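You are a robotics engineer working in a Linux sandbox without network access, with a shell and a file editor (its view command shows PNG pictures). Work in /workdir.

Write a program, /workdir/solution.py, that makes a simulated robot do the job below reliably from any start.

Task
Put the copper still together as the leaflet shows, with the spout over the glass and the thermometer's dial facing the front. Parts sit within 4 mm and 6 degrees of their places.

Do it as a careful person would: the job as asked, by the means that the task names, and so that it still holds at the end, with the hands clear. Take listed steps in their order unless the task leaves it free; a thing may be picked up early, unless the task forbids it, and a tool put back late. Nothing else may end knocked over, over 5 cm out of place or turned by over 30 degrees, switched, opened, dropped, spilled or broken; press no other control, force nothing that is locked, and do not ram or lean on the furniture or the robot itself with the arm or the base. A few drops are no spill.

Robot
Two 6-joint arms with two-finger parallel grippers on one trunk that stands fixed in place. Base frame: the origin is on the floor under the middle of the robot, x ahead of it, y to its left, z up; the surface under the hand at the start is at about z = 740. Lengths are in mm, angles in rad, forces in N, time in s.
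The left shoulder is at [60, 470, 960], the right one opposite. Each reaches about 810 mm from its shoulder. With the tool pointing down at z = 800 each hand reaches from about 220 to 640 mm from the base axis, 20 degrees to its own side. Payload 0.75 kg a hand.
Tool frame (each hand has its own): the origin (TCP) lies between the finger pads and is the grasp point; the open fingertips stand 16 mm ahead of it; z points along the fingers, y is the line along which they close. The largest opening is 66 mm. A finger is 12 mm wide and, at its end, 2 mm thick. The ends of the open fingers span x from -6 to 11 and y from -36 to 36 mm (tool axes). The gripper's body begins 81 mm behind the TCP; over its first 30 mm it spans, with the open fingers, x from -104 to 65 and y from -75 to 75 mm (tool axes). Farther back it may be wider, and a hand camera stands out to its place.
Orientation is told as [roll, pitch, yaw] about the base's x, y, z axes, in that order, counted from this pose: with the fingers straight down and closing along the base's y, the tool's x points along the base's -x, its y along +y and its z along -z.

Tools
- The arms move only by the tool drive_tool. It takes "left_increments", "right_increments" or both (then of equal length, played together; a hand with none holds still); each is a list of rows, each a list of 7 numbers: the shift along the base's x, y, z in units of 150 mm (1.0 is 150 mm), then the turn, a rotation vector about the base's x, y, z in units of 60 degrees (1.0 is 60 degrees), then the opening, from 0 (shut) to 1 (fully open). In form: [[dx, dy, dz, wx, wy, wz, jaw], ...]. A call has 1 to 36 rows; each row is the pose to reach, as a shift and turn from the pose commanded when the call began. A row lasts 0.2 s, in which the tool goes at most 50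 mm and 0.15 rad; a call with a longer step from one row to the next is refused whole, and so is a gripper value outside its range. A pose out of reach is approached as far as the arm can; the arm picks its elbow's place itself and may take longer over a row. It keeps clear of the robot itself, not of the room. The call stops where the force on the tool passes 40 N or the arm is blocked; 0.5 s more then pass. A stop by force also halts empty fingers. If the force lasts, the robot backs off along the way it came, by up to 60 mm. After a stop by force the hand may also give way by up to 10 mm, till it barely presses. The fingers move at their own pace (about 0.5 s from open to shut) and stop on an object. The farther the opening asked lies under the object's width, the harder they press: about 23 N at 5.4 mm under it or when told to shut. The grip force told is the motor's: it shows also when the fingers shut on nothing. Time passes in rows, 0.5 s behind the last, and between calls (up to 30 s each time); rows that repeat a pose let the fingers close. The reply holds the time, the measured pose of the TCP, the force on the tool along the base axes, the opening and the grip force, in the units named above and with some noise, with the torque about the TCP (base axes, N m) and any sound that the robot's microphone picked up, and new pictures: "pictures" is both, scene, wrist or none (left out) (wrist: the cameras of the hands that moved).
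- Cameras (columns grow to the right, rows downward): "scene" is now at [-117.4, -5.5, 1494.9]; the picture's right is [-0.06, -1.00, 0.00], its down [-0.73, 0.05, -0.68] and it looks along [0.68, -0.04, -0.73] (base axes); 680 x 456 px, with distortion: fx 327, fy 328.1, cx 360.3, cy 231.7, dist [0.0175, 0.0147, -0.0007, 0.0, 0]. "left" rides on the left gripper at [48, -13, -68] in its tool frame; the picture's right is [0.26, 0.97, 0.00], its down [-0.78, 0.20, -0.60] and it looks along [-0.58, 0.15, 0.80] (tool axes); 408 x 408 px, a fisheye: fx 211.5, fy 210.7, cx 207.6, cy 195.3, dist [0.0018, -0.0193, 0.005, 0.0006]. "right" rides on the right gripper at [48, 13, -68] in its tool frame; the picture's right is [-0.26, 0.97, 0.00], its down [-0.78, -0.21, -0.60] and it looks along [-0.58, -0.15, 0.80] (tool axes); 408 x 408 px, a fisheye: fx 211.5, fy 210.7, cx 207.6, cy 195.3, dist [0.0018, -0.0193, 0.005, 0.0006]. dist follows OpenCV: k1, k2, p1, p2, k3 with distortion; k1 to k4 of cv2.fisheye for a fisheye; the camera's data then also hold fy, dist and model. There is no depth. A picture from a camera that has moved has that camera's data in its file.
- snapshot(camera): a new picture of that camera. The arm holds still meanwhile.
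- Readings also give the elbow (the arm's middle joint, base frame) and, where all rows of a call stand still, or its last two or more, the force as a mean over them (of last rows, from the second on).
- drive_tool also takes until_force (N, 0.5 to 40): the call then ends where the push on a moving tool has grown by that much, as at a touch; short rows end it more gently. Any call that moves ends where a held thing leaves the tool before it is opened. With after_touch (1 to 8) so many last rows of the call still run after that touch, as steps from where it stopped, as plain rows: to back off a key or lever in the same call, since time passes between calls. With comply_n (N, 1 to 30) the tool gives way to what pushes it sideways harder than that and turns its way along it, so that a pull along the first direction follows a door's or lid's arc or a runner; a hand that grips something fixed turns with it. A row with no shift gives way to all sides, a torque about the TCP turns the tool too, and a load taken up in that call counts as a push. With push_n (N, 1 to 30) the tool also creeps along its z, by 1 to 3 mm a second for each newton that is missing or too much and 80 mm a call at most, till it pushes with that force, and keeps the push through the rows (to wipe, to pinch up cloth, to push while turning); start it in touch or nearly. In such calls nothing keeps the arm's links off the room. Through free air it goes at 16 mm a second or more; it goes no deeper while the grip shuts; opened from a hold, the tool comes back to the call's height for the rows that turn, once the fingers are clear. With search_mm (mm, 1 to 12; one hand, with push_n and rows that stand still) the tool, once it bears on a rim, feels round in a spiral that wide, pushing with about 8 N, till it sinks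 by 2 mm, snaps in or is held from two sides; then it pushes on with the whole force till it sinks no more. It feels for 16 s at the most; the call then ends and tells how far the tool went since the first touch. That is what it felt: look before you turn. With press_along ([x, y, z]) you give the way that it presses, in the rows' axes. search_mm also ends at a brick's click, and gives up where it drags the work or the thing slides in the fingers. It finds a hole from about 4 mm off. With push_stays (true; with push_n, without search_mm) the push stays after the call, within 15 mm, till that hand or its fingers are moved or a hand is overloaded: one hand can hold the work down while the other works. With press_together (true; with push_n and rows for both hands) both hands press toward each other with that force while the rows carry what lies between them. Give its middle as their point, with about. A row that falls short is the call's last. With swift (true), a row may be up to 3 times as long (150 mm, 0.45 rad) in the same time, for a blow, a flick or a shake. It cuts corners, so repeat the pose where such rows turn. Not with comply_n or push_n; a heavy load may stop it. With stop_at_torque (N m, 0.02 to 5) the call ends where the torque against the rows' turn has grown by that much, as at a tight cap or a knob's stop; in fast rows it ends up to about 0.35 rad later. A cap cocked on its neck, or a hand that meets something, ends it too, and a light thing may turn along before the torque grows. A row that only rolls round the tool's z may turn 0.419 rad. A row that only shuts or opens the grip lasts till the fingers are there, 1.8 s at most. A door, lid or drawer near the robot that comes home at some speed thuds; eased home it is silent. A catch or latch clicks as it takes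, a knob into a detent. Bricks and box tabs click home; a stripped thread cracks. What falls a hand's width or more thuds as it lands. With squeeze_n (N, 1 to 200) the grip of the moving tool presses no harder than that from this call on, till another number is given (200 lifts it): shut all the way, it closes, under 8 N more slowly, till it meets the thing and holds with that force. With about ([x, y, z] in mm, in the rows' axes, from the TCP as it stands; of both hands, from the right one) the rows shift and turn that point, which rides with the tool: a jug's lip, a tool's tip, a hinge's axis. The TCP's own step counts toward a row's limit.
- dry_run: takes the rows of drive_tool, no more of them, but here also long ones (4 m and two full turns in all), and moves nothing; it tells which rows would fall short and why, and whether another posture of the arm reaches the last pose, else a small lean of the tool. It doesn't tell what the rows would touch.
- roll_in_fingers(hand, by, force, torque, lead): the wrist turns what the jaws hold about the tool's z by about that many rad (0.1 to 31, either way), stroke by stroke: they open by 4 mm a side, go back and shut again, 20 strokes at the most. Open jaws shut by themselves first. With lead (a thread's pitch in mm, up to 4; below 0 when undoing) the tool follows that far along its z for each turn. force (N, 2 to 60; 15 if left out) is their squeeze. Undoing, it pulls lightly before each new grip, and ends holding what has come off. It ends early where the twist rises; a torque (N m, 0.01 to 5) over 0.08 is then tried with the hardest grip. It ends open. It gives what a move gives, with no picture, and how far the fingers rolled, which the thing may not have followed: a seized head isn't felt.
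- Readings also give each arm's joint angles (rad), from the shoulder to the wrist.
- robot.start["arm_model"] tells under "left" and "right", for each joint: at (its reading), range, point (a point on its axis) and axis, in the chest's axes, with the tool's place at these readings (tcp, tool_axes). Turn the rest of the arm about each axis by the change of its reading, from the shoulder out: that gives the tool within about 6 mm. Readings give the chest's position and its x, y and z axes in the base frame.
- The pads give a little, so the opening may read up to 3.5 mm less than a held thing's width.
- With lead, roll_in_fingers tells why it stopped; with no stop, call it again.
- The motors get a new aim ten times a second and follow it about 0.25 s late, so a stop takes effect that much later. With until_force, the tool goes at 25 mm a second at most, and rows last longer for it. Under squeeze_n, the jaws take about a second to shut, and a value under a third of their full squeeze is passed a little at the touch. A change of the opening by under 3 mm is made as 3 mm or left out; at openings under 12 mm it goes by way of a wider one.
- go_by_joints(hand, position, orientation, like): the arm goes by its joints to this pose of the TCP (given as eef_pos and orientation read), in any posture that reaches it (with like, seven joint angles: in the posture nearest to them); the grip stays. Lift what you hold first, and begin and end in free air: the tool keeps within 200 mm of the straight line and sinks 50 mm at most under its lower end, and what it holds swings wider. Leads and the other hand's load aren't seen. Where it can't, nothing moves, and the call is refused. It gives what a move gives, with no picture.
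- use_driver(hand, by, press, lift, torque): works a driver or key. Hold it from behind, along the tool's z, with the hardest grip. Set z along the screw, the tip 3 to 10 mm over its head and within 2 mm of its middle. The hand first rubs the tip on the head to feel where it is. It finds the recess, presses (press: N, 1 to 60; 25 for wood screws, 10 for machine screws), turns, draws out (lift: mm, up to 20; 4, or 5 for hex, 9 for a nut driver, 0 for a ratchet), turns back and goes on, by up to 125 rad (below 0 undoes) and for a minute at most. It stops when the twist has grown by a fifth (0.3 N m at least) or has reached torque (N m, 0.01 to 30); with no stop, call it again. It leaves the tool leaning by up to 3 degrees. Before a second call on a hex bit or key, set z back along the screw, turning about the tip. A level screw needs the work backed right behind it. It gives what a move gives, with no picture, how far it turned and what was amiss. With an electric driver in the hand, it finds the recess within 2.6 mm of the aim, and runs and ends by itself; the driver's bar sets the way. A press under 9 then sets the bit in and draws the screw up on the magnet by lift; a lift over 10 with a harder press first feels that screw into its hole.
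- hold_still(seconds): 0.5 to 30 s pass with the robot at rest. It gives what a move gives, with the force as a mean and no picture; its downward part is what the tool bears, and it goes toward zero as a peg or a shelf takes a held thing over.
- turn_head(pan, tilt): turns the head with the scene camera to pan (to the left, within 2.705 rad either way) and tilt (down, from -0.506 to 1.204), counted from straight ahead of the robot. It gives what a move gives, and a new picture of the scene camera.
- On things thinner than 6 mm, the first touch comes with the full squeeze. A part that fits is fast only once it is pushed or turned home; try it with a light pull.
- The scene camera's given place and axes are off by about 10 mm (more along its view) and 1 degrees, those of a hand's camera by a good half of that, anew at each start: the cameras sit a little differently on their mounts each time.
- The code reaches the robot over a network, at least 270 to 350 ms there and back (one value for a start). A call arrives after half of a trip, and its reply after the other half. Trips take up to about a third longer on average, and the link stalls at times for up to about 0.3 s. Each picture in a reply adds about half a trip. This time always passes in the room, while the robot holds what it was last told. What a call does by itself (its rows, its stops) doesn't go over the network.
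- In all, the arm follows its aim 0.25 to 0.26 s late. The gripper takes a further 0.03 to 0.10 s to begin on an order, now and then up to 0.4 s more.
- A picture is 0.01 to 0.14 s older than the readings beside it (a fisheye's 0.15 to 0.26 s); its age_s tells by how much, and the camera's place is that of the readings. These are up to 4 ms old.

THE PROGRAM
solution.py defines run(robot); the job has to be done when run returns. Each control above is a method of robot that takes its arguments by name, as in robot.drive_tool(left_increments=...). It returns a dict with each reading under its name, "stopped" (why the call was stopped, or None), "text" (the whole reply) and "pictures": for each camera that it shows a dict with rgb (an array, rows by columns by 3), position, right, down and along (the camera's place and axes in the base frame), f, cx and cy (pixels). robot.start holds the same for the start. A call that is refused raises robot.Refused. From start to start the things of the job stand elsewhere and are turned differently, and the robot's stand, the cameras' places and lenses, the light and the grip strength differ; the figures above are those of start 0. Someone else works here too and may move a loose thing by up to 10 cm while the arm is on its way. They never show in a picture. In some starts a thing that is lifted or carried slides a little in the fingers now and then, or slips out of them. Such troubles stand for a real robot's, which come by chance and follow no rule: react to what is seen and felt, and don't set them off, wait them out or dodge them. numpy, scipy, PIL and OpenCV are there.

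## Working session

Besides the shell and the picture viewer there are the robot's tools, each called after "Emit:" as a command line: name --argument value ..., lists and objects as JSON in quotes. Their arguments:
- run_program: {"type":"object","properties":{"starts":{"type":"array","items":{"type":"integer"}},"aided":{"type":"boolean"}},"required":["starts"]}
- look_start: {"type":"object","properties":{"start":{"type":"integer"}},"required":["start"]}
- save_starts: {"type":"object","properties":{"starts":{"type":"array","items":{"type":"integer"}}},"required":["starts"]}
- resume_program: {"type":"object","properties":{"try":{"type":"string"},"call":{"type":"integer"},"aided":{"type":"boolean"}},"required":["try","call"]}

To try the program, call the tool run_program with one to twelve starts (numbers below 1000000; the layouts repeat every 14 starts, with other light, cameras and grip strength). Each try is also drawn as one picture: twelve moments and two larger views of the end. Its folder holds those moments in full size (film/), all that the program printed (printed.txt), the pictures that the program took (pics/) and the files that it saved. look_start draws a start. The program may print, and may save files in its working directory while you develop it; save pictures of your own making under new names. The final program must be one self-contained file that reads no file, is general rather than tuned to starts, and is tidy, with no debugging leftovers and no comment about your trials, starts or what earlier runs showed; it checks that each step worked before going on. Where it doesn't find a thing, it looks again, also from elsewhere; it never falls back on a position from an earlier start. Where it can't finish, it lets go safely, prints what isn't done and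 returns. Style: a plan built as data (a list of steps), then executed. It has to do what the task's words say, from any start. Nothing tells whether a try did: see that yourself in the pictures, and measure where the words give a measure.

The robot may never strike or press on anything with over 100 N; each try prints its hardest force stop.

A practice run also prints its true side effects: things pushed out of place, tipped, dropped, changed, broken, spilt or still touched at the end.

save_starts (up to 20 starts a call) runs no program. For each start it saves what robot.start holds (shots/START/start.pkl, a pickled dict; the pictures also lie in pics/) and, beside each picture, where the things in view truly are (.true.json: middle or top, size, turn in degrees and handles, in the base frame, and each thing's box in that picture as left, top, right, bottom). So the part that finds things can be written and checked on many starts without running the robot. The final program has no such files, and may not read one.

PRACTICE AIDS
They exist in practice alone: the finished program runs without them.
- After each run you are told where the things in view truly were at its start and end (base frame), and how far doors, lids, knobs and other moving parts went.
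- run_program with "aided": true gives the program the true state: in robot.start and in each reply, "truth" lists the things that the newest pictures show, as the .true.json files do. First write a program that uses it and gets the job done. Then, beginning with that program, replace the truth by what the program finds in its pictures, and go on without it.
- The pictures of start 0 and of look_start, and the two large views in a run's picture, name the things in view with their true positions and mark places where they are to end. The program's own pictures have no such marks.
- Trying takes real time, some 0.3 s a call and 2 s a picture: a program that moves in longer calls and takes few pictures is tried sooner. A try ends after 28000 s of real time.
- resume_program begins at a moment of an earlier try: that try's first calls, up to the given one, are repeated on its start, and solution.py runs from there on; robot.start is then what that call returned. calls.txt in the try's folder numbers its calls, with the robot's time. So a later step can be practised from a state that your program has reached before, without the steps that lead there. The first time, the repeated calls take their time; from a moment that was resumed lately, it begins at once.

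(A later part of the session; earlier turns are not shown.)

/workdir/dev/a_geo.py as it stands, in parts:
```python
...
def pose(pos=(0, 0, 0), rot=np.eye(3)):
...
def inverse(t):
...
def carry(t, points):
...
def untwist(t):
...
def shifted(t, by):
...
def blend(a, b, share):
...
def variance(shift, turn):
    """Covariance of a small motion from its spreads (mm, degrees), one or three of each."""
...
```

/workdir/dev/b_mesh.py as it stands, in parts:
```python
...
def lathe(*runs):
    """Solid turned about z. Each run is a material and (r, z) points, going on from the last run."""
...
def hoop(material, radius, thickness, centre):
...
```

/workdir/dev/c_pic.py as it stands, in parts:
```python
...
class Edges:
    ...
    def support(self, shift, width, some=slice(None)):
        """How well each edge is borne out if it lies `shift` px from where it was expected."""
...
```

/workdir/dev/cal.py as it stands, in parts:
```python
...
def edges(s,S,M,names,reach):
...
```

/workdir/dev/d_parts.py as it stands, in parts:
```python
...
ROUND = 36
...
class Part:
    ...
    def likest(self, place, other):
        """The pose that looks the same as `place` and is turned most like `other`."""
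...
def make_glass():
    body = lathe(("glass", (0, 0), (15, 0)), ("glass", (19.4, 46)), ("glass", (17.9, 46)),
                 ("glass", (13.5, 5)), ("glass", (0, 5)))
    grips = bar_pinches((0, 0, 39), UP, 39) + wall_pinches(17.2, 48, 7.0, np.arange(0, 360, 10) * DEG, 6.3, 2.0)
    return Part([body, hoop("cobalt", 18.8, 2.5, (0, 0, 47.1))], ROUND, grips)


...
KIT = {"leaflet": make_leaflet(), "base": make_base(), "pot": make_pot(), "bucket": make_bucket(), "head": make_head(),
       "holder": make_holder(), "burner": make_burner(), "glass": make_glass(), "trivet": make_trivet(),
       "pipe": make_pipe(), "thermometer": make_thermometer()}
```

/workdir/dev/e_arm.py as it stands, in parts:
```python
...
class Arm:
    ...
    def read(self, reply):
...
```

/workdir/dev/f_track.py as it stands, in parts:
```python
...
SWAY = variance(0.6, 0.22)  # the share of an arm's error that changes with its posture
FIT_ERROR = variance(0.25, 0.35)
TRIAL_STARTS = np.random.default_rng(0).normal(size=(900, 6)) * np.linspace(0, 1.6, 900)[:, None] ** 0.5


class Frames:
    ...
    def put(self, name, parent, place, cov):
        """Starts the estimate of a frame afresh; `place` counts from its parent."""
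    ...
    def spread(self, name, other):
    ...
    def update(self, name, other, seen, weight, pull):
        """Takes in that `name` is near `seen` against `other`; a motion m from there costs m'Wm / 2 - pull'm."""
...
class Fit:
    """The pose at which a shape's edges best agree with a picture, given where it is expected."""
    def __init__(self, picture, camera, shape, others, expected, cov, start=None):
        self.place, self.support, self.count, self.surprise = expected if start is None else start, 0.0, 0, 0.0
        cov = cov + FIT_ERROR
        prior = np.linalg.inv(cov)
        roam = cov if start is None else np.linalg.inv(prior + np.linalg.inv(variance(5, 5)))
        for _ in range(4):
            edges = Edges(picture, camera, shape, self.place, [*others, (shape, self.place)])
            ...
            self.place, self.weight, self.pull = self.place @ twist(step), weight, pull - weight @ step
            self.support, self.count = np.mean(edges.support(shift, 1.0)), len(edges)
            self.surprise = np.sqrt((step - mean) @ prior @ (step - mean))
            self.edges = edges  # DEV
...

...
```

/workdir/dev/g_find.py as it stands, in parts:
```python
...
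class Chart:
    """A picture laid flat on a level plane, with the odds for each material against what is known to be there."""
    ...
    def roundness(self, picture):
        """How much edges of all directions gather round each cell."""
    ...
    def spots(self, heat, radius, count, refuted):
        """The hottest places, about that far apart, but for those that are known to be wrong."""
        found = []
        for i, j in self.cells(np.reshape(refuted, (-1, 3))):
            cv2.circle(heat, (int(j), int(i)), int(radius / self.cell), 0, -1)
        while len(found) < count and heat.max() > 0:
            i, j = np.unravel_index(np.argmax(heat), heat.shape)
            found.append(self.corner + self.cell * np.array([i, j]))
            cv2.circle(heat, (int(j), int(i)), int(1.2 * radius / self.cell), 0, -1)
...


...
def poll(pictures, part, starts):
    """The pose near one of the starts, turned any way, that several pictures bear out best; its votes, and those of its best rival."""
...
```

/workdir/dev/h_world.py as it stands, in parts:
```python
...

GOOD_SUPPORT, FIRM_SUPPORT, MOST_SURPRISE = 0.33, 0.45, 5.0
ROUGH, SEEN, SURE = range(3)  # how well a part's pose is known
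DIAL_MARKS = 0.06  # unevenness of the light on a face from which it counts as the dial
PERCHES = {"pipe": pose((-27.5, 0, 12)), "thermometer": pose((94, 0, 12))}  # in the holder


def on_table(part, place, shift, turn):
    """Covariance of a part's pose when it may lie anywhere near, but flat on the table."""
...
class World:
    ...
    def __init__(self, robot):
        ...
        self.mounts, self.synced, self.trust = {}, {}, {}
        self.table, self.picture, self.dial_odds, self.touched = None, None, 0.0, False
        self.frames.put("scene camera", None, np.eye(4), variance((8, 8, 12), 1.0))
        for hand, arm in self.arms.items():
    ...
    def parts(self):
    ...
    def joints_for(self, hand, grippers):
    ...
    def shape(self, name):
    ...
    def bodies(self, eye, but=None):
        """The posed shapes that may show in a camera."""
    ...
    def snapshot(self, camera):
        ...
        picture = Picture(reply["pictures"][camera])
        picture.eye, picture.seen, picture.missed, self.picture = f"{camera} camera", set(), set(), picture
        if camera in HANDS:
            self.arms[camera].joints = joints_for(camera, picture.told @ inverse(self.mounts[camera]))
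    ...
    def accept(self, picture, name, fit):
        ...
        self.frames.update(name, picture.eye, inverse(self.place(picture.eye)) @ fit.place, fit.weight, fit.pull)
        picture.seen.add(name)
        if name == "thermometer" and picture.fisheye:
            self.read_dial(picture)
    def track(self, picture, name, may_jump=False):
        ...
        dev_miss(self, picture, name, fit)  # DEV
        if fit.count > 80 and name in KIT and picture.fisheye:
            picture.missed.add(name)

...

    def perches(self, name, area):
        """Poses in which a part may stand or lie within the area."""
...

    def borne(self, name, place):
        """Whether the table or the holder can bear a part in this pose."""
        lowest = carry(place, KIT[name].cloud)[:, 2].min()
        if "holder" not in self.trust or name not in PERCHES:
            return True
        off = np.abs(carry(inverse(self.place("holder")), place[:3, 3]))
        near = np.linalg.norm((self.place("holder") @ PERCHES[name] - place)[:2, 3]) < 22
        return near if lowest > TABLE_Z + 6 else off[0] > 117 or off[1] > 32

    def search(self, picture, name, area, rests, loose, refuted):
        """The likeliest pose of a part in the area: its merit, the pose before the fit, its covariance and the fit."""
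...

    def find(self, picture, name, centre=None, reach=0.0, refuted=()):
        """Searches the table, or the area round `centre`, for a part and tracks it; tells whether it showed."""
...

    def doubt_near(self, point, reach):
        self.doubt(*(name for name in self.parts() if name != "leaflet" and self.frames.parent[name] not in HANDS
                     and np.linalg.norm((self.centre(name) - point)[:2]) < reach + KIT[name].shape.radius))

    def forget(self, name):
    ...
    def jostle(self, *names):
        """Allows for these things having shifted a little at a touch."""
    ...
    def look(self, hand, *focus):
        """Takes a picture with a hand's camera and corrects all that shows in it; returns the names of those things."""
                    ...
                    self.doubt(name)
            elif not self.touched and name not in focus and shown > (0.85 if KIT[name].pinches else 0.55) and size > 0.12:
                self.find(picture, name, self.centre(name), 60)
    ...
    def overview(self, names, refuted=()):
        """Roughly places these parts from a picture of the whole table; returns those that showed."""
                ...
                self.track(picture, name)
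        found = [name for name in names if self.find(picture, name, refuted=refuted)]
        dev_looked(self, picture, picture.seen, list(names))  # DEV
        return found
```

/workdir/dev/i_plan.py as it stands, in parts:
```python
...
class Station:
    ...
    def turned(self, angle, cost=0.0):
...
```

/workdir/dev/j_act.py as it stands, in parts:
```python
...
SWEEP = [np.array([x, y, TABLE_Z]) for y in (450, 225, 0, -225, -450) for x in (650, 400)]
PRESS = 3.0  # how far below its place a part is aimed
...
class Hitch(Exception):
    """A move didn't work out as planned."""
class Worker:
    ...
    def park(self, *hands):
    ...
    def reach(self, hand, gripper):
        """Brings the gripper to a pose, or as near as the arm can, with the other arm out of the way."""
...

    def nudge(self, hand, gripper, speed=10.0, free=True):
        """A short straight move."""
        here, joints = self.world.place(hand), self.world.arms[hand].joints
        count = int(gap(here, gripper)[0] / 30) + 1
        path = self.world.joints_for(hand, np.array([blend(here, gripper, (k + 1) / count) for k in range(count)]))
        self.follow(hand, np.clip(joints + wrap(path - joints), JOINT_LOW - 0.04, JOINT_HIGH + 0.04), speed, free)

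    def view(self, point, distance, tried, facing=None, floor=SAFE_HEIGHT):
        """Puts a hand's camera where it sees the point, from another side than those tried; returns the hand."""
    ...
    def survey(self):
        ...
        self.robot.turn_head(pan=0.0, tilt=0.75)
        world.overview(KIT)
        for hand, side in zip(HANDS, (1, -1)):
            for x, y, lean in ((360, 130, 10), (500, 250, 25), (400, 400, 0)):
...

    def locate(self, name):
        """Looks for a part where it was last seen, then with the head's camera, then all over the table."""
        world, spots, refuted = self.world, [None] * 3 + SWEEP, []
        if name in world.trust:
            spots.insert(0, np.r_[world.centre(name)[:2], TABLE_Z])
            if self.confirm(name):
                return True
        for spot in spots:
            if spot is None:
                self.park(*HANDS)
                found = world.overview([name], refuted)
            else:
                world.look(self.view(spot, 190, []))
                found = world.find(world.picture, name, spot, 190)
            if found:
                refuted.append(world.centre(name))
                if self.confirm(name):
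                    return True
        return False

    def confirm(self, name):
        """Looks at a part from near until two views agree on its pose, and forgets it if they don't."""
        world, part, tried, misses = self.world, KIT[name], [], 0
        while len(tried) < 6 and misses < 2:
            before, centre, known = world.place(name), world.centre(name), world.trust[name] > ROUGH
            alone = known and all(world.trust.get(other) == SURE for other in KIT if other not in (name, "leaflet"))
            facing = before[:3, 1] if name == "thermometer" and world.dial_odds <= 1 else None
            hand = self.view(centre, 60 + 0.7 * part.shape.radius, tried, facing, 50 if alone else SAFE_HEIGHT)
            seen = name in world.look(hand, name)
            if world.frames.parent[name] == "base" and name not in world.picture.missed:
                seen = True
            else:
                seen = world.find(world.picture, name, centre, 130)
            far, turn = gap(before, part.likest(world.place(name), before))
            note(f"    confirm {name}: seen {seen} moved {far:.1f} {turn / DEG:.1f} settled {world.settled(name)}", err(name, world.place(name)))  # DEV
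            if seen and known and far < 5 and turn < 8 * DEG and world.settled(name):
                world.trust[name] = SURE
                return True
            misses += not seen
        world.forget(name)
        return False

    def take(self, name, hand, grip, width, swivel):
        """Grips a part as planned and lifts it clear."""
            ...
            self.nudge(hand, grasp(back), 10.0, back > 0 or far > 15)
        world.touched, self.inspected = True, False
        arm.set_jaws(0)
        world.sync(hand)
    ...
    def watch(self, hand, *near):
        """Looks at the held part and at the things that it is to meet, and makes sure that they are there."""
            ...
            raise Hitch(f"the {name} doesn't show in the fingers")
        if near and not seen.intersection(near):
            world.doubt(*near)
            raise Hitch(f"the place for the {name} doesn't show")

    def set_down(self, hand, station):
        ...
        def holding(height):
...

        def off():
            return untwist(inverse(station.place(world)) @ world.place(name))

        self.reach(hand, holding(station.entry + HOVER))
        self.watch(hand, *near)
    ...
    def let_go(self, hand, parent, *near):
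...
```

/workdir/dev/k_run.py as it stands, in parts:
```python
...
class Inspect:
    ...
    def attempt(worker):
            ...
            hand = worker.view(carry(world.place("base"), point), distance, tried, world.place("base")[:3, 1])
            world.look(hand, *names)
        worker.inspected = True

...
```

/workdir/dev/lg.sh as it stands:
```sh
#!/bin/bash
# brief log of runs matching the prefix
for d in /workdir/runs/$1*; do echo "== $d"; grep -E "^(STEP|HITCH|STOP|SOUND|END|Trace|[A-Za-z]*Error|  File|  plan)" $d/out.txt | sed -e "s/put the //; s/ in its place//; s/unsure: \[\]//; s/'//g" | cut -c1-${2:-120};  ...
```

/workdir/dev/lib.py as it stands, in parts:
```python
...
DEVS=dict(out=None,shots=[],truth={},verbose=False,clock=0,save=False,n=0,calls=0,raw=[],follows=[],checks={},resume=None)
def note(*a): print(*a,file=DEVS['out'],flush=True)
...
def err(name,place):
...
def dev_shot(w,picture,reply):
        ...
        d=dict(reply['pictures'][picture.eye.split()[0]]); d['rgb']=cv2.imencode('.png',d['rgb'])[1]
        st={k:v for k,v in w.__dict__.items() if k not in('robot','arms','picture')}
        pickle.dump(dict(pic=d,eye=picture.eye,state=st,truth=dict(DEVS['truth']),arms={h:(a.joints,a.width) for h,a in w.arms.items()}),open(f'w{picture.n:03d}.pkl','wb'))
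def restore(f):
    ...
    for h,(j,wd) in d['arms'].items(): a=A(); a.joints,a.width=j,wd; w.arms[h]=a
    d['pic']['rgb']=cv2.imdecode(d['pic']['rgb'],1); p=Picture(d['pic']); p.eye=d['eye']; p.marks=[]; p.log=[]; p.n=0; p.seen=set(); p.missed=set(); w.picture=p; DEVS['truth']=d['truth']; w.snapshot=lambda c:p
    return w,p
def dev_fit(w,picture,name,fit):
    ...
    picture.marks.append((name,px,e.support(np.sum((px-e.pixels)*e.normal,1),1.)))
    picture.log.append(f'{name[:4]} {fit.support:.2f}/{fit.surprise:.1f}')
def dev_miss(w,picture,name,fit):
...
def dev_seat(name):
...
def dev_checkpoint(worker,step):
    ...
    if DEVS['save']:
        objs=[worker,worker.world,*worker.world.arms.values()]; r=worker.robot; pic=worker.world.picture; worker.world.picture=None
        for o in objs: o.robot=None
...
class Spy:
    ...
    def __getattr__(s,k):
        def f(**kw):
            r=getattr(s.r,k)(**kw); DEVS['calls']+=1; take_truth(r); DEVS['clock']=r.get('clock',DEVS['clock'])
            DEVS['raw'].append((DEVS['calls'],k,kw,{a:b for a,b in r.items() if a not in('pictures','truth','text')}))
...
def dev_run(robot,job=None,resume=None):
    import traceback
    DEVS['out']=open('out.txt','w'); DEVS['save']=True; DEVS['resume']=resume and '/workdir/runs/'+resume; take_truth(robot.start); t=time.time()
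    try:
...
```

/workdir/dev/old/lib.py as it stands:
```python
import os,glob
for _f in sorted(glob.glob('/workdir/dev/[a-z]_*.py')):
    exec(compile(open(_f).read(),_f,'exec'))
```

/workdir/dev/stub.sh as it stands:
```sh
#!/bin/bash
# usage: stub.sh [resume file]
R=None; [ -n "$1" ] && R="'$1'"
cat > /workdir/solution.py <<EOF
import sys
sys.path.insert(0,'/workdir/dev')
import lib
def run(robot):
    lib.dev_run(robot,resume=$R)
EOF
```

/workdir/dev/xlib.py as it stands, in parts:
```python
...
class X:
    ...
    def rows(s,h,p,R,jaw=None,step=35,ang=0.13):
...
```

```bash
cd /workdir/dev; python - <<'EOF'
def sub(f,a,b,n=1):
    s=open(f).read(); assert s.count(a)>=1,(f,a); open(f,'w').write(s.replace(a,b) if n==0 else s.replace(a,b,n))
sub('d_parts.py','''    body = lathe(("glass", (0, 0), (15, 0)), ("glass", (19.4, 46)), ("glass", (17.9, 46)),
                 ("glass", (13.5, 5)), ("glass", (0, 5)))''','''    body = lathe(("glass", (0, 0), (16.5, 0)), ("glass", (19.7, 46)), ("glass", (18.2, 46)),
                 ("glass", (15, 5)), ("glass", (0, 5)))''')
sub('d_parts.py','hoop("cobalt", 18.8, 2.5,','hoop("cobalt", 18.8, 2.8,')
sub('f_track.py','''            self.support, self.count = np.mean(edges.support(shift, 1.0)), len(edges)
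''','''            borne_out = edges.support(shift, 1.0)
            self.support, self.count = borne_out.mean(), len(edges)
            self.shows_turn = np.sum(rows[:, 5] ** 2 * (borne_out - GOOD_SUPPORT)) > 60
''')
sub('f_track.py','''FIT_ERROR = variance(0.25, 0.35)
''','''FIT_ERROR = variance(0.25, 0.35)
POOR_SUPPORT, GOOD_SUPPORT, FIRM_SUPPORT, MOST_SURPRISE = 0.22, 0.33, 0.45, 5.0
''')
f='h_world.py'
sub(f,'''GOOD_SUPPORT, FIRM_SUPPORT, MOST_SURPRISE = 0.33, 0.45, 5.0
''','')
sub(f,'''# in the holder
''','''# in the holder
WELL = pose((-40, 0, 116))  # the thermometer's place in the pipe
''')
sub(f,'''        self.table, self.picture, self.dial_odds, self.touched = None, None, 0.0, False
''','''        self.table, self.picture, self.touched = None, None, set()
        self.album, self.lead, self.dial_odds = [], 0.0, 0.0  # the views of the thermometer, and what they tell
''')
sub(f,'''        picture.eye, picture.seen, picture.missed, self.picture = f"{camera} camera", set(), set(), picture
''','''        picture.eye, picture.seen, picture.missed, self.picture = f"{camera} camera", {}, set(), picture
''')
sub(f,"        picture.seen.add(name)\n","        picture.seen[name] = fit\n")
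sub(f,'''        if fit.count > 80 and name in KIT and picture.fisheye:
''','''        if fit.count > 80 and name in KIT and picture.fisheye and not POOR_SUPPORT < fit.support <= GOOD_SUPPORT:
''')
a=open(f).read(); i=a.index('    def perches(self'); j=a.index('    def borne(self')
sub(f,a[i:j],'''    def perch(self, name):
        """The place that the holder has for a part, if any."""
        return self.place("holder") @ PERCHES[name] if name in PERCHES and "holder" in self.trust else None

''')
a=open(f).read(); i=a.index('    def borne(self'); j=a.index('    def search(self')
sub(f,a[i:j],'''    def borne(self, name, place):
        """Whether the table or the holder can bear a part in this pose."""
        if self.perch(name) is None:
            return True
        if carry(place, KIT[name].cloud)[:, 2].min() > TABLE_Z + 6:
            return np.linalg.norm((self.perch(name) - place)[:2, 3]) < 22
        return np.any(np.abs(carry(inverse(self.place("holder")), place[:3, 3]))[:2] > (117, 32))

''')
a=open(f).read(); i=a.index('    def find(self'); j=a.index('    def doubt_near(self')
sub(f,a[i:j],'''    def search_faint(self, picture, area, refuted):
        """Like `search`, for the thermometer, whose edges only stand out over several pictures."""
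        part, picture.camera, picture.others = KIT["thermometer"], self.place(picture.eye), self.bodies(picture.eye, "thermometer")
        self.album = [*self.album[-5:], picture]
        charts = [Chart(view, view.camera, view.others, self.table, area, TABLE_Z + 12, 3) for view in self.album]
        spots = charts[0].spots(sum(chart.roundness(view) for chart, view in zip(charts, self.album)), 17, 6, refuted)
        starts = [shifted(part.rests[k], (*spot, 0)) for spot in spots for k in (0, 1, 3)]
        starts += [self.place(name) @ local for name, local in (("holder", PERCHES["thermometer"]), ("pipe", WELL),
                                                                ("thermometer", np.eye(4))) if self.trust.get(name)]
        place, count, rival = poll(self.album, part, starts or part.rests[:1])
        self.lead, cov = count - rival, variance(2, 5) if "thermometer" in self.touched else on_table(part, place, 2, 8)
        self.frames.put("guess", None, place, cov)
        note(f"      poll {len(self.album)} views {count:.0f}/{rival:.0f}", err("thermometer", place))  # DEV
        return count, place, cov, Fit(picture, picture.camera, part.shape, picture.others, place, self.frames.spread("guess", picture.eye), place)

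    def find(self, picture, name, centre=None, reach=0.0, refuted=()):
        """Searches the table, or the area round `centre`, for a part and tracks it; tells whether it showed."""
        part, area = KIT[name], self.table if centre is None else centre[:2] + np.array([[-reach], [reach]])
        aloft, faint = centre is not None and centre[2] > TABLE_Z + 75 and name in self.touched, name == "thermometer"
        if faint:
            best = self.search_faint(picture, area, refuted)
        else:
            perched = [shifted(part.rests[0], PERCHES[name][:3, 3] * UP)] if self.perch(name) is not None else []
            best = None if aloft else self.search(picture, name, area, part.rests + perched, False, refuted)
        if name in self.touched and part.pinches and (best is None or best[3].support < (0.5 if faint else 0.8)):
            rests = [shifted(rest, UP * (centre[2] - carry(rest, part.shape.centre)[2] if aloft else 6)) for rest in part.tumbles]
            other = self.search(picture, name, area, rests, True, refuted)
            if best is None or other and other[3].support > best[3].support + 0.06:
                best = other
        if best is None or best[3].support < (GOOD_SUPPORT if faint else FIRM_SUPPORT if picture.fisheye else GOOD_SUPPORT / 3):
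            return False
        _, place, cov, fit = best
        again = name in self.trust and self.fit(picture, name, start=part.likest(fit.place, self.place(name)))
        if again and faint:
            far, turn = gap(again.place, part.likest(place, again.place))
            again = far < 5 and turn < 20 * DEG and again
        if not (again and again.surprise < MOST_SURPRISE and again.support > fit.support - (0.15 if faint else 0.04)):
            self.forget(name)
            self.frames.put(name, None, place, cov)
            self.accept(picture, name, fit)
        elif name not in picture.seen:
            self.accept(picture, name, again)
        self.trust[name] = max(self.trust.get(name, ROUGH), SEEN if picture.fisheye else ROUGH)
        return True

    def settled(self, name):
        """Whether the newest picture leaves no doubt about which way a part is turned."""
        turns = np.diag(self.frames.spread(name, self.picture.eye))[3:5 if KIT[name].symmetry == ROUND else 6]
        if name == "thermometer":
            plain = self.dial_odds > 1 and (self.frames.parent[name] or len(self.album) > (2 if self.lead > 6 else 4))
        else:
            plain = KIT[name].symmetry == ROUND or name in self.picture.seen and self.picture.seen[name].shows_turn
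        return plain and turns.max() < (4 * DEG) ** 2

    def roofed(self, name):
        """Whether a part stands under the pot, where it hardly shows and can't get away."""
        if name not in ("burner", "trivet") or self.frames.parent[name] != "base" or not self.trust.get("pot"):
            return False
        over = self.place("pot")[:3, 3] - self.place(name)[:3, 3]
        return np.hypot(*over[:2]) < 20 and over[2] > 30

    def doubt(self, *names):
        for name in names:
            if name in self.trust and not self.roofed(name):
                self.trust[name] = min(self.trust[name], SEEN)

''')
sub(f,'''        self.doubt(*(name for name in self.parts() if name != "leaflet" and self.frames.parent[name] not in HANDS
                     and np.linalg.norm((self.centre(name) - point)[:2]) < reach + KIT[name].shape.radius))
''','''        near = [name for name in self.parts() if name != "leaflet" and self.frames.parent[name] not in HANDS
                and np.linalg.norm((self.centre(name) - point)[:2]) < reach + KIT[name].shape.radius]
        self.doubt(*near)
        self.touched.update(near)
''')
sub(f,'''            elif not self.touched and name not in focus and shown''','''            elif name not in (*self.touched, *focus, "thermometer") and shown''')
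sub(f,'''        found = [name for name in names if self.find(picture, name, refuted=refuted)]
''','''        found = []
        for name in names:
            perch = None if name in self.touched or refuted else self.perch(name)
            if self.find(picture, name, None if perch is None else perch[:3, 3], 40, refuted):
                found.append(name)
''')
f='j_act.py'
sub(f,"        world.overview(KIT)\n",'        world.overview([name for name in KIT if name != "thermometer"])\n')
a=open(f).read(); i=a.index('    def locate(self'); j=a.index('    def take(self')
sub(f,a[i:j],'''    def locate(self, name):
        """Looks for a part where it was last seen or has its perch, then with the head's camera, then all over the table."""
        world, refuted = self.world, []
        likely = [world.centre(name)] if name in world.trust else []
        likely += [world.perch(name)[:3, 3]] if world.perch(name) is not None else []
        world.album = []
        if name in world.trust and self.confirm(name):
            return True
        sweep = sorted(SWEEP, key=lambda spot: np.linalg.norm(spot - likely[0])) if likely else SWEEP
        for spot in likely + ([] if name == "thermometer" else [None] * 3) + sweep:
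            if spot is None:
                self.park(*HANDS)
                found = world.overview([name], refuted)
            else:
                spot, world.album = np.r_[spot[:2], TABLE_Z], []
                world.look(self.view(spot, 190, []))
                found = world.find(world.picture, name, spot, 190)
            if found:
                refuted.append(world.centre(name))
                if self.confirm(name):
                    return True
        return False

    def confirm(self, name):
        """Looks at a part from near until two views agree on its pose, and forgets it if they don't."""
        world, part, tried, misses = self.world, KIT[name], [], 0
        while len(tried) < 8 and misses < 2:
            before, centre, known = world.place(name), world.centre(name), world.trust[name] > ROUGH
            alone = known and all(world.trust.get(other) == SURE for other in KIT if other not in (name, "leaflet"))
            facing = before[:3, 1] if name == "thermometer" and world.dial_odds <= 1 else None
            hand = self.view(centre, 60 + 0.7 * part.shape.radius, tried, facing, 50 if alone else SAFE_HEIGHT)
            seen = name in world.look(hand, name)
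            if not (seen and world.frames.parent[name] == "base"):
                seen = world.find(world.picture, name, centre, 130)
            far, turn = gap(before, part.likest(world.place(name), before))
            note(f"    confirm {name}: seen {seen} moved {far:.1f} {turn / DEG:.1f} settled {seen and world.settled(name)}", err(name, world.place(name)))  # DEV
            if seen and known and far < 5 and turn < 8 * DEG and world.settled(name):
                world.trust[name] = SURE
                return True
            misses += not seen
        world.forget(name)
        return False

''')
sub(f,"        world.touched, self.inspected = True, False\n","        world.touched.add(name)\n        self.inspected = False\n")
sub(f,"        if near and not seen.intersection(near):","        if near and not any(other in seen for other in near):")
sub(f,'''    def nudge(self, hand, gripper, speed=10.0, free=True):
        """A short straight move."""
        here, joints = self.world.place(hand), self.world.arms[hand].joints
        count = int(gap(here, gripper)[0] / 30) + 1
        path = self.world.joints_for(hand, np.array([blend(here, gripper, (k + 1) / count) for k in range(count)]))
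''','''    def nudge(self, hand, gripper, speed=10.0, free=True, via=None):
        """A short move, straight or by way of another pose."""
        here, joints = self.world.place(hand) if via is None else via, self.world.arms[hand].joints
        count = int(gap(here, gripper)[0] / 30) + 1
        path = self.world.joints_for(hand, np.array([blend(here, gripper, k / count) for k in range(via is None, count + 1)]))
''')
a=open(f).read(); i=a.index('        self.reach(hand, holding(station.entry + HOVER))'); j=a.index('        world.doubt(*near)\n        raise Hitch(f"the {name} doesn\'t go')
sub(f,a[i:j],'''        def miss():
            return (world.place(name) - station.place(world))[:3, 3]

        self.reach(hand, holding(station.entry + HOVER))
        self.watch(hand, *near)
        for _ in range(8):
            for _ in range(4):
                self.nudge(hand, holding(station.entry + 6))
                self.watch(hand, *near)
                note("    over", off() / (1, 1, 1, DEG, DEG, DEG), dev_seat(name))  # DEV
                if np.hypot(*miss()[:2]) < 2.5 and abs(miss()[2] - station.entry - 6) < 4:
                    break
            via = holding(station.entry + 2)
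            for height in (*([station.entry - 6] if station.entry > 8 else []), -PRESS, -2.5 * PRESS):
                self.nudge(hand, holding(height), 4.0, False, via)
                world.jostle(*near)
                self.watch(hand, *near)
                note("    down", height, off() / (1, 1, 1, DEG, DEG, DEG), world.arms[hand].reply[f"{hand}_contact_force"], dev_seat(name))  # DEV
                if miss()[2] < 2.0:
                    return self.let_go(hand, station.parent, *near)
                if miss()[2] > station.entry - 2.5 and (station.entry > 8 or np.hypot(*miss()[:2]) > 1.5):
                    break
                via = None
            self.nudge(hand, shifted(world.place(hand), (0, 0, station.entry + 6 - miss()[2])), 5.0)
''')
sub(f,'''        def off():
            return untwist(inverse(station.place(world)) @ world.place(name))
''','''        off = lambda: untwist(inverse(station.place(world)) @ world.place(name))  # DEV
''')
sub('k_run.py','''            world.look(hand, *names)
''','''            world.look(hand, *(name for name in names if not world.roofed(name)))
''')
sub('lib.py',"if k not in('robot','arms','picture')}","if k not in('robot','arms','picture','album')}")
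sub('lib.py',"p.seen=set(); p.missed=set(); w.picture=p;","p.seen={}; p.missed=set(); w.picture=p; w.album=[];")
sub('lib.py',"pic=worker.world.picture; worker.world.picture=None","pic=worker.world.picture; worker.world.picture=None; worker.world.album=[]")
sub('lib.py','''picture.log.append(f'{name[:4]} {fit.support:.2f}/{fit.surprise:.1f}')''','''picture.log.append(f'{name[:4]} {fit.support:.2f}/{fit.surprise:.1f}'+('' if name in HANDS or KIT[name].symmetry==ROUND or fit.shows_turn else '~'))''')
sub('lib.py','''            r=getattr(s.r,k)(**kw); DEVS['calls']+=1''','''            if time.time()-DEVS['t0']>DEVS['cap'] or os.path.exists('/workdir/dev/ABORT'): raise RuntimeError('dev time cap')
            r=getattr(s.r,k)(**kw); DEVS['calls']+=1''')
sub('lib.py',"DEVS['out']=open('out.txt','w');","DEVS['t0']=time.time(); DEVS['cap']=2100; DEVS['out']=open('out.txt','w');")
EOF
./stub.sh; python -c "import lib"; df -h /workdir | tail -1; du -sh ../runs
```

```text
/dev/vda        252G  3.0G   79G   4% /
1.5G	../runs
```

Emit:
run_program --starts '[42,45,46,49,50,54]' --aided true

```text
start 42: the program ran to its end; ended at 278 s after 84 calls; force stops 0; side effects: none; picture: runs/017_start42/film.png
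truly, at the start (base frame, mm): still base middle [359.0, -82.0, 779.0], turned 87.0 degrees; spirit burner middle [326.0, 295.0, 758.0], turned 93.0 degrees; iron trivet middle [711.0, 192.0, 769.0], turned -51.0 degrees; copper pot middle [454.0, 178.0, 784.0], turned 4.0 degrees; onion head middle [617.0, 353.0, 779.0], turned -132.0 degrees; tasting glass middle [383.0, -504.0, 764.0], turned 141.0 degrees; cooling bucket middle [442.0, -356.0, 792.0], turned -63.0 degrees; swan neck pipe middle [643.0, -277.0, 799.0], turned -85.0 degrees; dial thermometer middle [799.0, -394.0, 753.0], turned 160.0 degrees
truly, at the end (base frame, mm): still base middle [359.0, -82.0, 779.0], turned 87.0 degrees; spirit burner middle [326.0, 295.0, 758.0], turned 93.0 degrees; iron trivet middle [711.0, 192.0, 769.0], turned -51.0 degrees; copper pot middle [454.0, 178.0, 784.0], turned 4.0 degrees; onion head middle [617.0, 353.0, 779.0], turned -132.0 degrees; tasting glass middle [383.0, -504.0, 764.0], turned 141.0 degrees; cooling bucket middle [442.0, -356.0, 792.0], turned -63.0 degrees; swan neck pipe middle [643.0, -277.0, 799.0], turned -85.0 degrees; dial thermometer middle [799.0, -394.0, 753.0], turned 160.0 degrees
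Not done: put the burner in its place
Not done: put the trivet in its place
Not done: put the pot in its place
Not done: put the head in its place
Not done: put the glass in its place
Not done: put the bucket in its place
Not done: put the pipe in its place
Not done: put the thermometer in its place
Not done: check the whole still

start 45: the program ran to its end; ended at 1530 s after 439 calls; force stops 0; side effects: none; picture: runs/017_start45/film.png
truly, at the start (base frame, mm): still base middle [481.0, 88.0, 779.0], turned 161.0 degrees; spirit burner middle [552.0, 271.0, 758.0], turned -162.0 degrees; iron trivet middle [581.0, 391.0, 769.0], turned 95.0 degrees; copper pot middle [316.0, 359.0, 784.0], turned -61.0 degrees; onion head middle [757.0, 501.0, 779.0], turned 84.0 degrees; tasting glass middle [500.0, -302.0, 764.0], turned -58.0 degrees; cooling bucket middle [457.0, -133.0, 792.0], turned 96.0 degrees; swan neck pipe middle [613.0, -203.0, 799.0], turned -93.0 degrees; dial thermometer middle [597.0, -479.0, 753.0], turned 87.0 degrees; pipe holder middle [612.0, -230.0, 770.0], turned -93.0 degrees
truly, at the end (base frame, mm): still base middle [481.0, 88.0, 779.0], turned 161.0 degrees; spirit burner middle [562.0, 60.0, 774.0], turned 129.0 degrees; iron trivet middle [562.0, 58.0, 777.0], turned 161.0 degrees; copper pot middle [564.0, 61.0, 842.0], turned 161.0 degrees; onion head middle [675.0, 42.0, 771.0], turned -178.0 degrees; tasting glass middle [359.0, 131.0, 780.0], turned -168.0 degrees; cooling bucket middle [449.0, 119.0, 889.0], turned 172.0 degrees; swan neck pipe middle [665.0, -23.0, 784.0], turned -4.0 degrees; dial thermometer middle [543.0, -33.0, 746.0], turned -115.0 degrees; still leaflet middle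 [816.0, 26.0, 873.0], turned -94.0 degrees; pipe holder middle [612.0, -231.0, 770.0], turned -93.0 degrees
CRASH

start 46: the program ran to its end; ended at 274 s after 87 calls; force stops 0; side effects: none; picture: runs/017_start46/film.png
truly, at the start (base frame, mm): still base middle [446.0, -23.0, 779.0], turned 174.0 degrees; spirit burner middle [780.0, 299.0, 758.0], turned -91.0 degrees; iron trivet middle [656.0, 232.0, 769.0], turned -97.0 degrees; copper pot middle [482.0, 225.0, 784.0], turned -13.0 degrees; onion head middle [517.0, 395.0, 779.0], turned -128.0 degrees; tasting glass middle [539.0, -379.0, 764.0], turned -66.0 degrees; cooling bucket middle [516.0, -263.0, 792.0], turned 109.0 degrees; swan neck pipe middle [657.0, -292.0, 799.0], turned -92.0 degrees; dial thermometer middle [610.0, -480.0, 746.0], turned -95.0 degrees; pipe holder middle [656.0, -320.0, 770.0], turned -92.0 degrees
truly, at the end (base frame, mm): still base middle [446.0, -23.0, 779.0], turned 174.0 degrees; spirit burner middle [780.0, 299.0, 758.0], turned -91.0 degrees; iron trivet middle [656.0, 232.0, 769.0], turned -97.0 degrees; copper pot middle [482.0, 225.0, 784.0], turned -13.0 degrees; onion head middle [517.0, 395.0, 779.0], turned -128.0 degrees; tasting glass middle [539.0, -379.0, 764.0], turned -66.0 degrees; cooling bucket middle [516.0, -263.0, 792.0], turned 109.0 degrees; swan neck pipe middle [657.0, -292.0, 799.0], turned -92.0 degrees; dial thermometer middle [610.0, -480.0, 746.0], turned -95.0 degrees
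Not done: put the burner in its place
Not done: put the trivet in its place
Not done: put the pot in its place
Not done: put the head in its place
Not done: put the glass in its place
Not done: put the bucket in its place
Not done: put the pipe in its place
Not done: put the thermometer in its place
Not done: check the whole still

start 49: the program ran to its end; ended at 1434 s after 651 calls; force stops 0; side effects: none; picture: runs/017_start49/film.png
truly, at the start (base frame, mm): still base middle [423.0, -60.0, 779.0], turned -160.0 degrees; spirit burner middle [532.0, 132.0, 758.0], turned 132.0 degrees; iron trivet middle [651.0, 236.0, 769.0], turned -66.0 degrees; copper pot middle [407.0, 306.0, 784.0], turned 17.0 degrees; onion head middle [737.0, 382.0, 779.0], turned -173.0 degrees; tasting glass middle [471.0, -509.0, 764.0], turned -43.0 degrees; cooling bucket middle [493.0, -321.0, 792.0], turned 8.0 degrees; swan neck pipe middle [670.0, -310.0, 799.0], turned -108.0 degrees; dial thermometer middle [633.0, -477.0, 746.0], turned -32.0 degrees
truly, at the end (base frame, mm): still base middle [424.0, -61.0, 779.0], turned -160.0 degrees; iron trivet middle [505.0, -29.0, 777.0], turned -39.0 degrees; copper pot middle [506.0, -31.0, 842.0], turned -158.0 degrees; onion head middle [505.0, -31.0, 913.0], turned -161.0 degrees; tasting glass middle [301.0, -106.0, 780.0], turned -23.0 degrees; cooling bucket middle [353.0, -85.0, 864.0], turned -160.0 degrees; swan neck pipe middle [439.0, -54.0, 951.0], turned -161.0 degrees; dial thermometer middle [477.0, -41.0, 1011.0], turned -165.0 degrees
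CRASH

start 50: the program ran to its end; ended at 514 s after 190 calls; force stops 0; side effects: none; picture: runs/017_start50/film.png
truly, at the start (base frame, mm): still base middle [377.0, 28.0, 779.0], turned -2.0 degrees; spirit burner middle [432.0, 461.0, 758.0], turned -178.0 degrees; iron trivet middle [679.0, 289.0, 769.0], turned 89.0 degrees; copper pot middle [440.0, 310.0, 784.0], turned -10.0 degrees; onion head middle [649.0, 513.0, 779.0], turned -146.0 degrees; tasting glass middle [544.0, -252.0, 764.0], turned -9.0 degrees; cooling bucket middle [484.0, -151.0, 792.0], turned -5.0 degrees; swan neck pipe middle [650.0, -186.0, 799.0], turned -91.0 degrees; dial thermometer middle [642.0, -344.0, 766.0], turned -40.0 degrees
truly, at the end (base frame, mm): still base middle [377.0, 28.0, 779.0], turned -2.0 degrees; iron trivet middle [291.0, 32.0, 777.0], turned -1.0 degrees; copper pot middle [291.0, 29.0, 842.0], turned -2.0 degrees; onion head middle [296.0, 175.0, 779.0], turned -58.0 degrees; tasting glass middle [544.0, -252.0, 764.0], turned -9.0 degrees; cooling bucket middle [484.0, -151.0, 792.0], turned -5.0 degrees; swan neck pipe middle [650.0, -186.0, 799.0], turned -91.0 degrees; dial thermometer middle [642.0, -344.0, 766.0], turned -40.0 degrees
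Not done: put the head in its place
Not done: put the glass in its place
Not done: put the bucket in its place
Not done: put the pipe in its place
Not done: put the thermometer in its place
Not done: check the whole still

start 54: the program ran to its end; ended at 825 s after 298 calls; force stops 0; side effects: none; picture: runs/017_start54/film.png
truly, at the start (base frame, mm): still base middle [395.0, -114.0, 779.0], turned -59.0 degrees; spirit burner middle [449.0, 331.0, 758.0], turned 42.0 degrees; iron trivet middle [589.0, 178.0, 769.0], turned 26.0 degrees; copper pot middle [383.0, 198.0, 784.0], turned -14.0 degrees; onion head middle [613.0, 396.0, 779.0], turned 125.0 degrees; tasting glass middle [443.0, -387.0, 764.0], turned -40.0 degrees; cooling bucket middle [736.0, -341.0, 792.0], turned -62.0 degrees; swan neck pipe middle [593.0, -219.0, 799.0], turned -91.0 degrees; dial thermometer middle [660.0, -306.0, 746.0], turned -45.0 degrees
truly, at the end (base frame, mm): still base middle [395.0, -114.0, 779.0], turned -59.0 degrees; iron trivet middle [348.0, -39.0, 777.0], turned 61.0 degrees; copper pot middle [353.0, -40.0, 842.0], turned 121.0 degrees; onion head middle [353.0, -40.0, 913.0], turned 87.0 degrees; tasting glass middle [464.0, -225.0, 780.0], turned 82.0 degrees; cooling bucket middle [435.0, -177.0, 864.0], turned -57.0 degrees; swan neck pipe middle [388.0, -100.0, 951.0], turned -59.0 degrees; dial thermometer middle [660.0, -306.0, 746.0], turned -45.0 degrees
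Not done: put the thermometer in its place
Not done: check the whole still
```

```bash
cd /workdir/dev
./lg.sh 017 110 | awk '!s[$0]++ || /^==/' | cut -c1-110 | grep -v "^  File" | head -150
```

```text
== /workdir/runs/017_start42
STEP c0 t0 find the base and the parts unsure: [base, pot, bucket, head, holder, burner, glass, trivet, pipe, 
STEP c23 t55 burner unsure: [base, pot, bucket, head, holder, burner, glass, trivet, pipe, thermometer]
HITCH no hand can get a view
STEP c83 t268 burner unsure: [thermometer]
END clock 277.7 real 298 cpu 44
== /workdir/runs/017_start45
STEP c23 t56 burner unsure: [base, pot, bucket, head, holder, burner, glass, trivet, pipe, thermometer]
  plan burner: left cost 1.3 (direct 1.3) width 47.6 swivel 0 tilt 16
STEP c123 t425 trivet 
  plan trivet: left cost 0.2 (direct 0.2) width 3.6 swivel 0 tilt 16
STEP c145 t466 pot 
  plan pot: left cost 0.5 (direct 0.5) width 52.2 swivel 0 tilt 24
STEP c169 t510 head 
  plan head: left cost 1.0 (direct 1.0) width 20.8 swivel 0 tilt 32
STEP c190 t547 glass 
  plan glass: right cost 1.6 (direct 1.6) width 39.0 swivel 0 tilt 40
STEP c214 t607 bucket 
  plan bucket: right cost 1.3 (direct 1.3) width 21.2 swivel 0 tilt 32
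STEP c233 t642 pipe 
  plan pipe: right cost 12.8 (direct inf) width 13.2 swivel 0 tilt 56
STEP c253 t694 pipe 
  plan pipe: left cost 5.6 (direct 5.6) width 13.2 swivel 0 tilt 18
STEP c277 t758 thermometer 
  plan thermometer: right cost 10.0 (direct inf) width 11.6 swivel 0 tilt 1
STEP c302 t813 thermometer 
  plan thermometer: left cost 3.4 (direct 3.4) width 34.0 swivel 0 tilt 47
STEP c338 t876 check the whole still 
STEP c348 t913 glass 
  plan glass: left cost 0.8 (direct 0.8) width 39.0 swivel 0 tilt 30
SOUND 361 [heard: thud, thud]
STEP c369 t959 bucket unsure: [bucket, pipe]
STEP c431 t1494 head 
  plan head: left cost inf (direct inf) width 20.8 swivel 0 tilt 126
HITCH no hand can move the head
STEP c431 t1494 head unsure: [head]
STEP c433 t1506 head unsure: [head]
  plan head: left cost inf (direct inf) width 20.8 swivel 0 tilt 127
STEP c435 t1514 head unsure: [head]
STEP c437 t1522 head unsure: [head]
STEP c439 t1529 head unsure: [head]
Traceback (most recent call last):
RuntimeError: dev time cap
END clock 1528.9 real 2104 cpu 528
== /workdir/runs/017_start46
STEP c23 t58 burner unsure: [base, pot, bucket, head, holder, burner, glass, trivet, pipe, thermometer]
  plan burner: left cost inf (direct inf) width 47.6 swivel 0 tilt 0
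HITCH no hand can move the burner
STEP c67 t212 burner unsure: [burner]
STEP c70 t230 burner unsure: [burner]
STEP c72 t235 burner unsure: [burner]
STEP c74 t239 burner unsure: [burner]
STEP c76 t243 burner unsure: [burner]
STEP c78 t248 burner unsure: [burner]
STEP c80 t252 burner unsure: [burner]
STEP c82 t256 burner unsure: [burner]
STEP c84 t261 burner unsure: [burner]
END clock 274.2 real 305 cpu 52
== /workdir/runs/017_start49
STEP c23 t57 burner unsure: [base, pot, bucket, head, holder, burner, glass, trivet, pipe, thermometer]
  plan burner: left cost 1.8 (direct 1.8) width 47.6 swivel 0 tilt 24
STEP c100 t284 trivet 
  plan trivet: left cost 0.5 (direct 0.5) width 3.6 swivel 0 tilt 24
STEP c121 t327 pot 
  plan pot: left cost 0.8 (direct 0.8) width 52.2 swivel 0 tilt 32
STEP c148 t378 head 
  plan head: left cost 1.3 (direct 1.3) width 20.8 swivel 0 tilt 32
HITCH the head doesnt go into its place
STEP c235 t511 burner unsure: [base, pot]
STEP c253 t559 head 
  plan head: right cost 0.5 (direct 0.5) width 20.8 swivel 0 tilt 24
STEP c297 t629 glass 
  plan glass: right cost 0.0 (direct 0.0) width 39.0 swivel 0 tilt 0
STEP c317 t680 bucket 
  plan bucket: right cost 0.0 (direct 0.0) width 21.2 swivel 0 tilt 0
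STEP c337 t719 pipe 
  plan pipe: right cost 1.6 (direct 1.6) width 11.8 swivel 0 tilt 39
STEP c366 t780 thermometer 
  plan thermometer: right cost 3.7 (direct 3.7) width 34.0 swivel 0 tilt 23
HITCH the thermometer doesnt go into its place
STEP c422 t877 burner unsure: [base, pipe]
STEP c440 t941 thermometer 
  plan thermometer: right cost 3.1 (direct 3.1) width 34.0 swivel 0 tilt 24
STEP c468 t991 pipe 
  plan pipe: left cost 1.2 (direct 1.2) width 11.8 swivel 0 tilt 38
STEP c491 t1034 thermometer unsure: [thermometer]
  plan thermometer: right cost 0.9 (direct 0.9) width 11.6 swivel 0 tilt 32
STEP c550 t1220 check the whole still 
STEP c559 t1253 thermometer 
STEP c611 t1331 burner unsure: [base, pipe]
STEP c626 t1387 thermometer 
  plan thermometer: right cost 0.8 (direct 0.8) width 11.6 swivel 0 tilt 30
END clock 1433.4 real 2106 cpu 174
== /workdir/runs/017_start50
  plan burner: left cost 0.8 (direct 0.8) width 47.6 swivel 0 tilt 0
STEP c115 t349 trivet 
STEP c138 t395 pot 
  plan pot: left cost 0.0 (direct 0.0) width 52.2 swivel 0 tilt 0
STEP c157 t428 head 
  plan head: left cost 0.1 (direct 0.1) width 20.8 swivel 0 tilt 8
HITCH the head doesnt show in the fingers
STEP c178 t474 pot unsure: [head]
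STEP c189 t503 head unsure: [head]
END clock 513.5 real 588 cpu 62
== /workdir/runs/017_start54
  plan burner: left cost 0.9 (direct 0.9) width 47.6 swivel 0 tilt 8
HITCH the burner isnt where it was
STEP c68 t221 burner unsure: [burner]
STEP c95 t274 trivet 
  plan trivet: left cost 0.0 (direct 0.0) width 3.6 swivel 0 tilt 0
STEP c114 t309 pot 
  plan pot: left cost 0.1 (direct 0.1) width 52.2 swivel 0 tilt 8
STEP c139 t352 head 
  plan head: left cost 0.2 (direct 0.2) width 20.8 swivel 0 tilt 16
STEP c165 t397 glass 
STEP c185 t449 bucket 
  plan bucket: right cost 0.8 (direct 0.8) width 21.2 swivel 0 tilt 32
STEP c204 t487 pipe 
  plan pipe: right cost 1.2 (direct 1.2) width 13.2 swivel 0 tilt 16
STEP c230 t529 head 
  plan head: right cost 1.6 (direct 1.6) width 20.8 swivel 0 tilt 4
HITCH the head isnt where it was
STEP c238 t552 head unsure: [head]
STEP c241 t556 thermometer 
  plan thermometer: left cost inf (direct inf) width 11.6 swivel -14 tilt 90
HITCH no hand can move the thermometer
STEP c241 t556 thermometer unsure: [thermometer]
  plan thermometer: left cost inf (direct inf) width 11.6 swivel -14 tilt 86
STEP c247 t584 thermometer unsure: [thermometer]
STEP c253 t611 thermometer unsure: [thermometer]
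STEP c259 t637 thermometer unsure: [thermometer]
STEP c265 t664 thermometer unsure: [thermometer]
  plan thermometer: left cost inf (direct inf) width 11.6 swivel -14 tilt 91
STEP c271 t691 thermometer unsure: [thermometer]
STEP c277 t717 thermometer unsure: [thermometer]
  plan thermometer: left cost inf (direct inf) width 11.6 swivel -14 tilt 93
STEP c285 t752 thermometer unsure: [thermometer]
STEP c291 t780 thermometer unsure: [thermometer]
  plan thermometer: left cost inf (direct inf) width 11.6 swivel -14 tilt 95
END clock 824.3 real 1027 cpu 174
```

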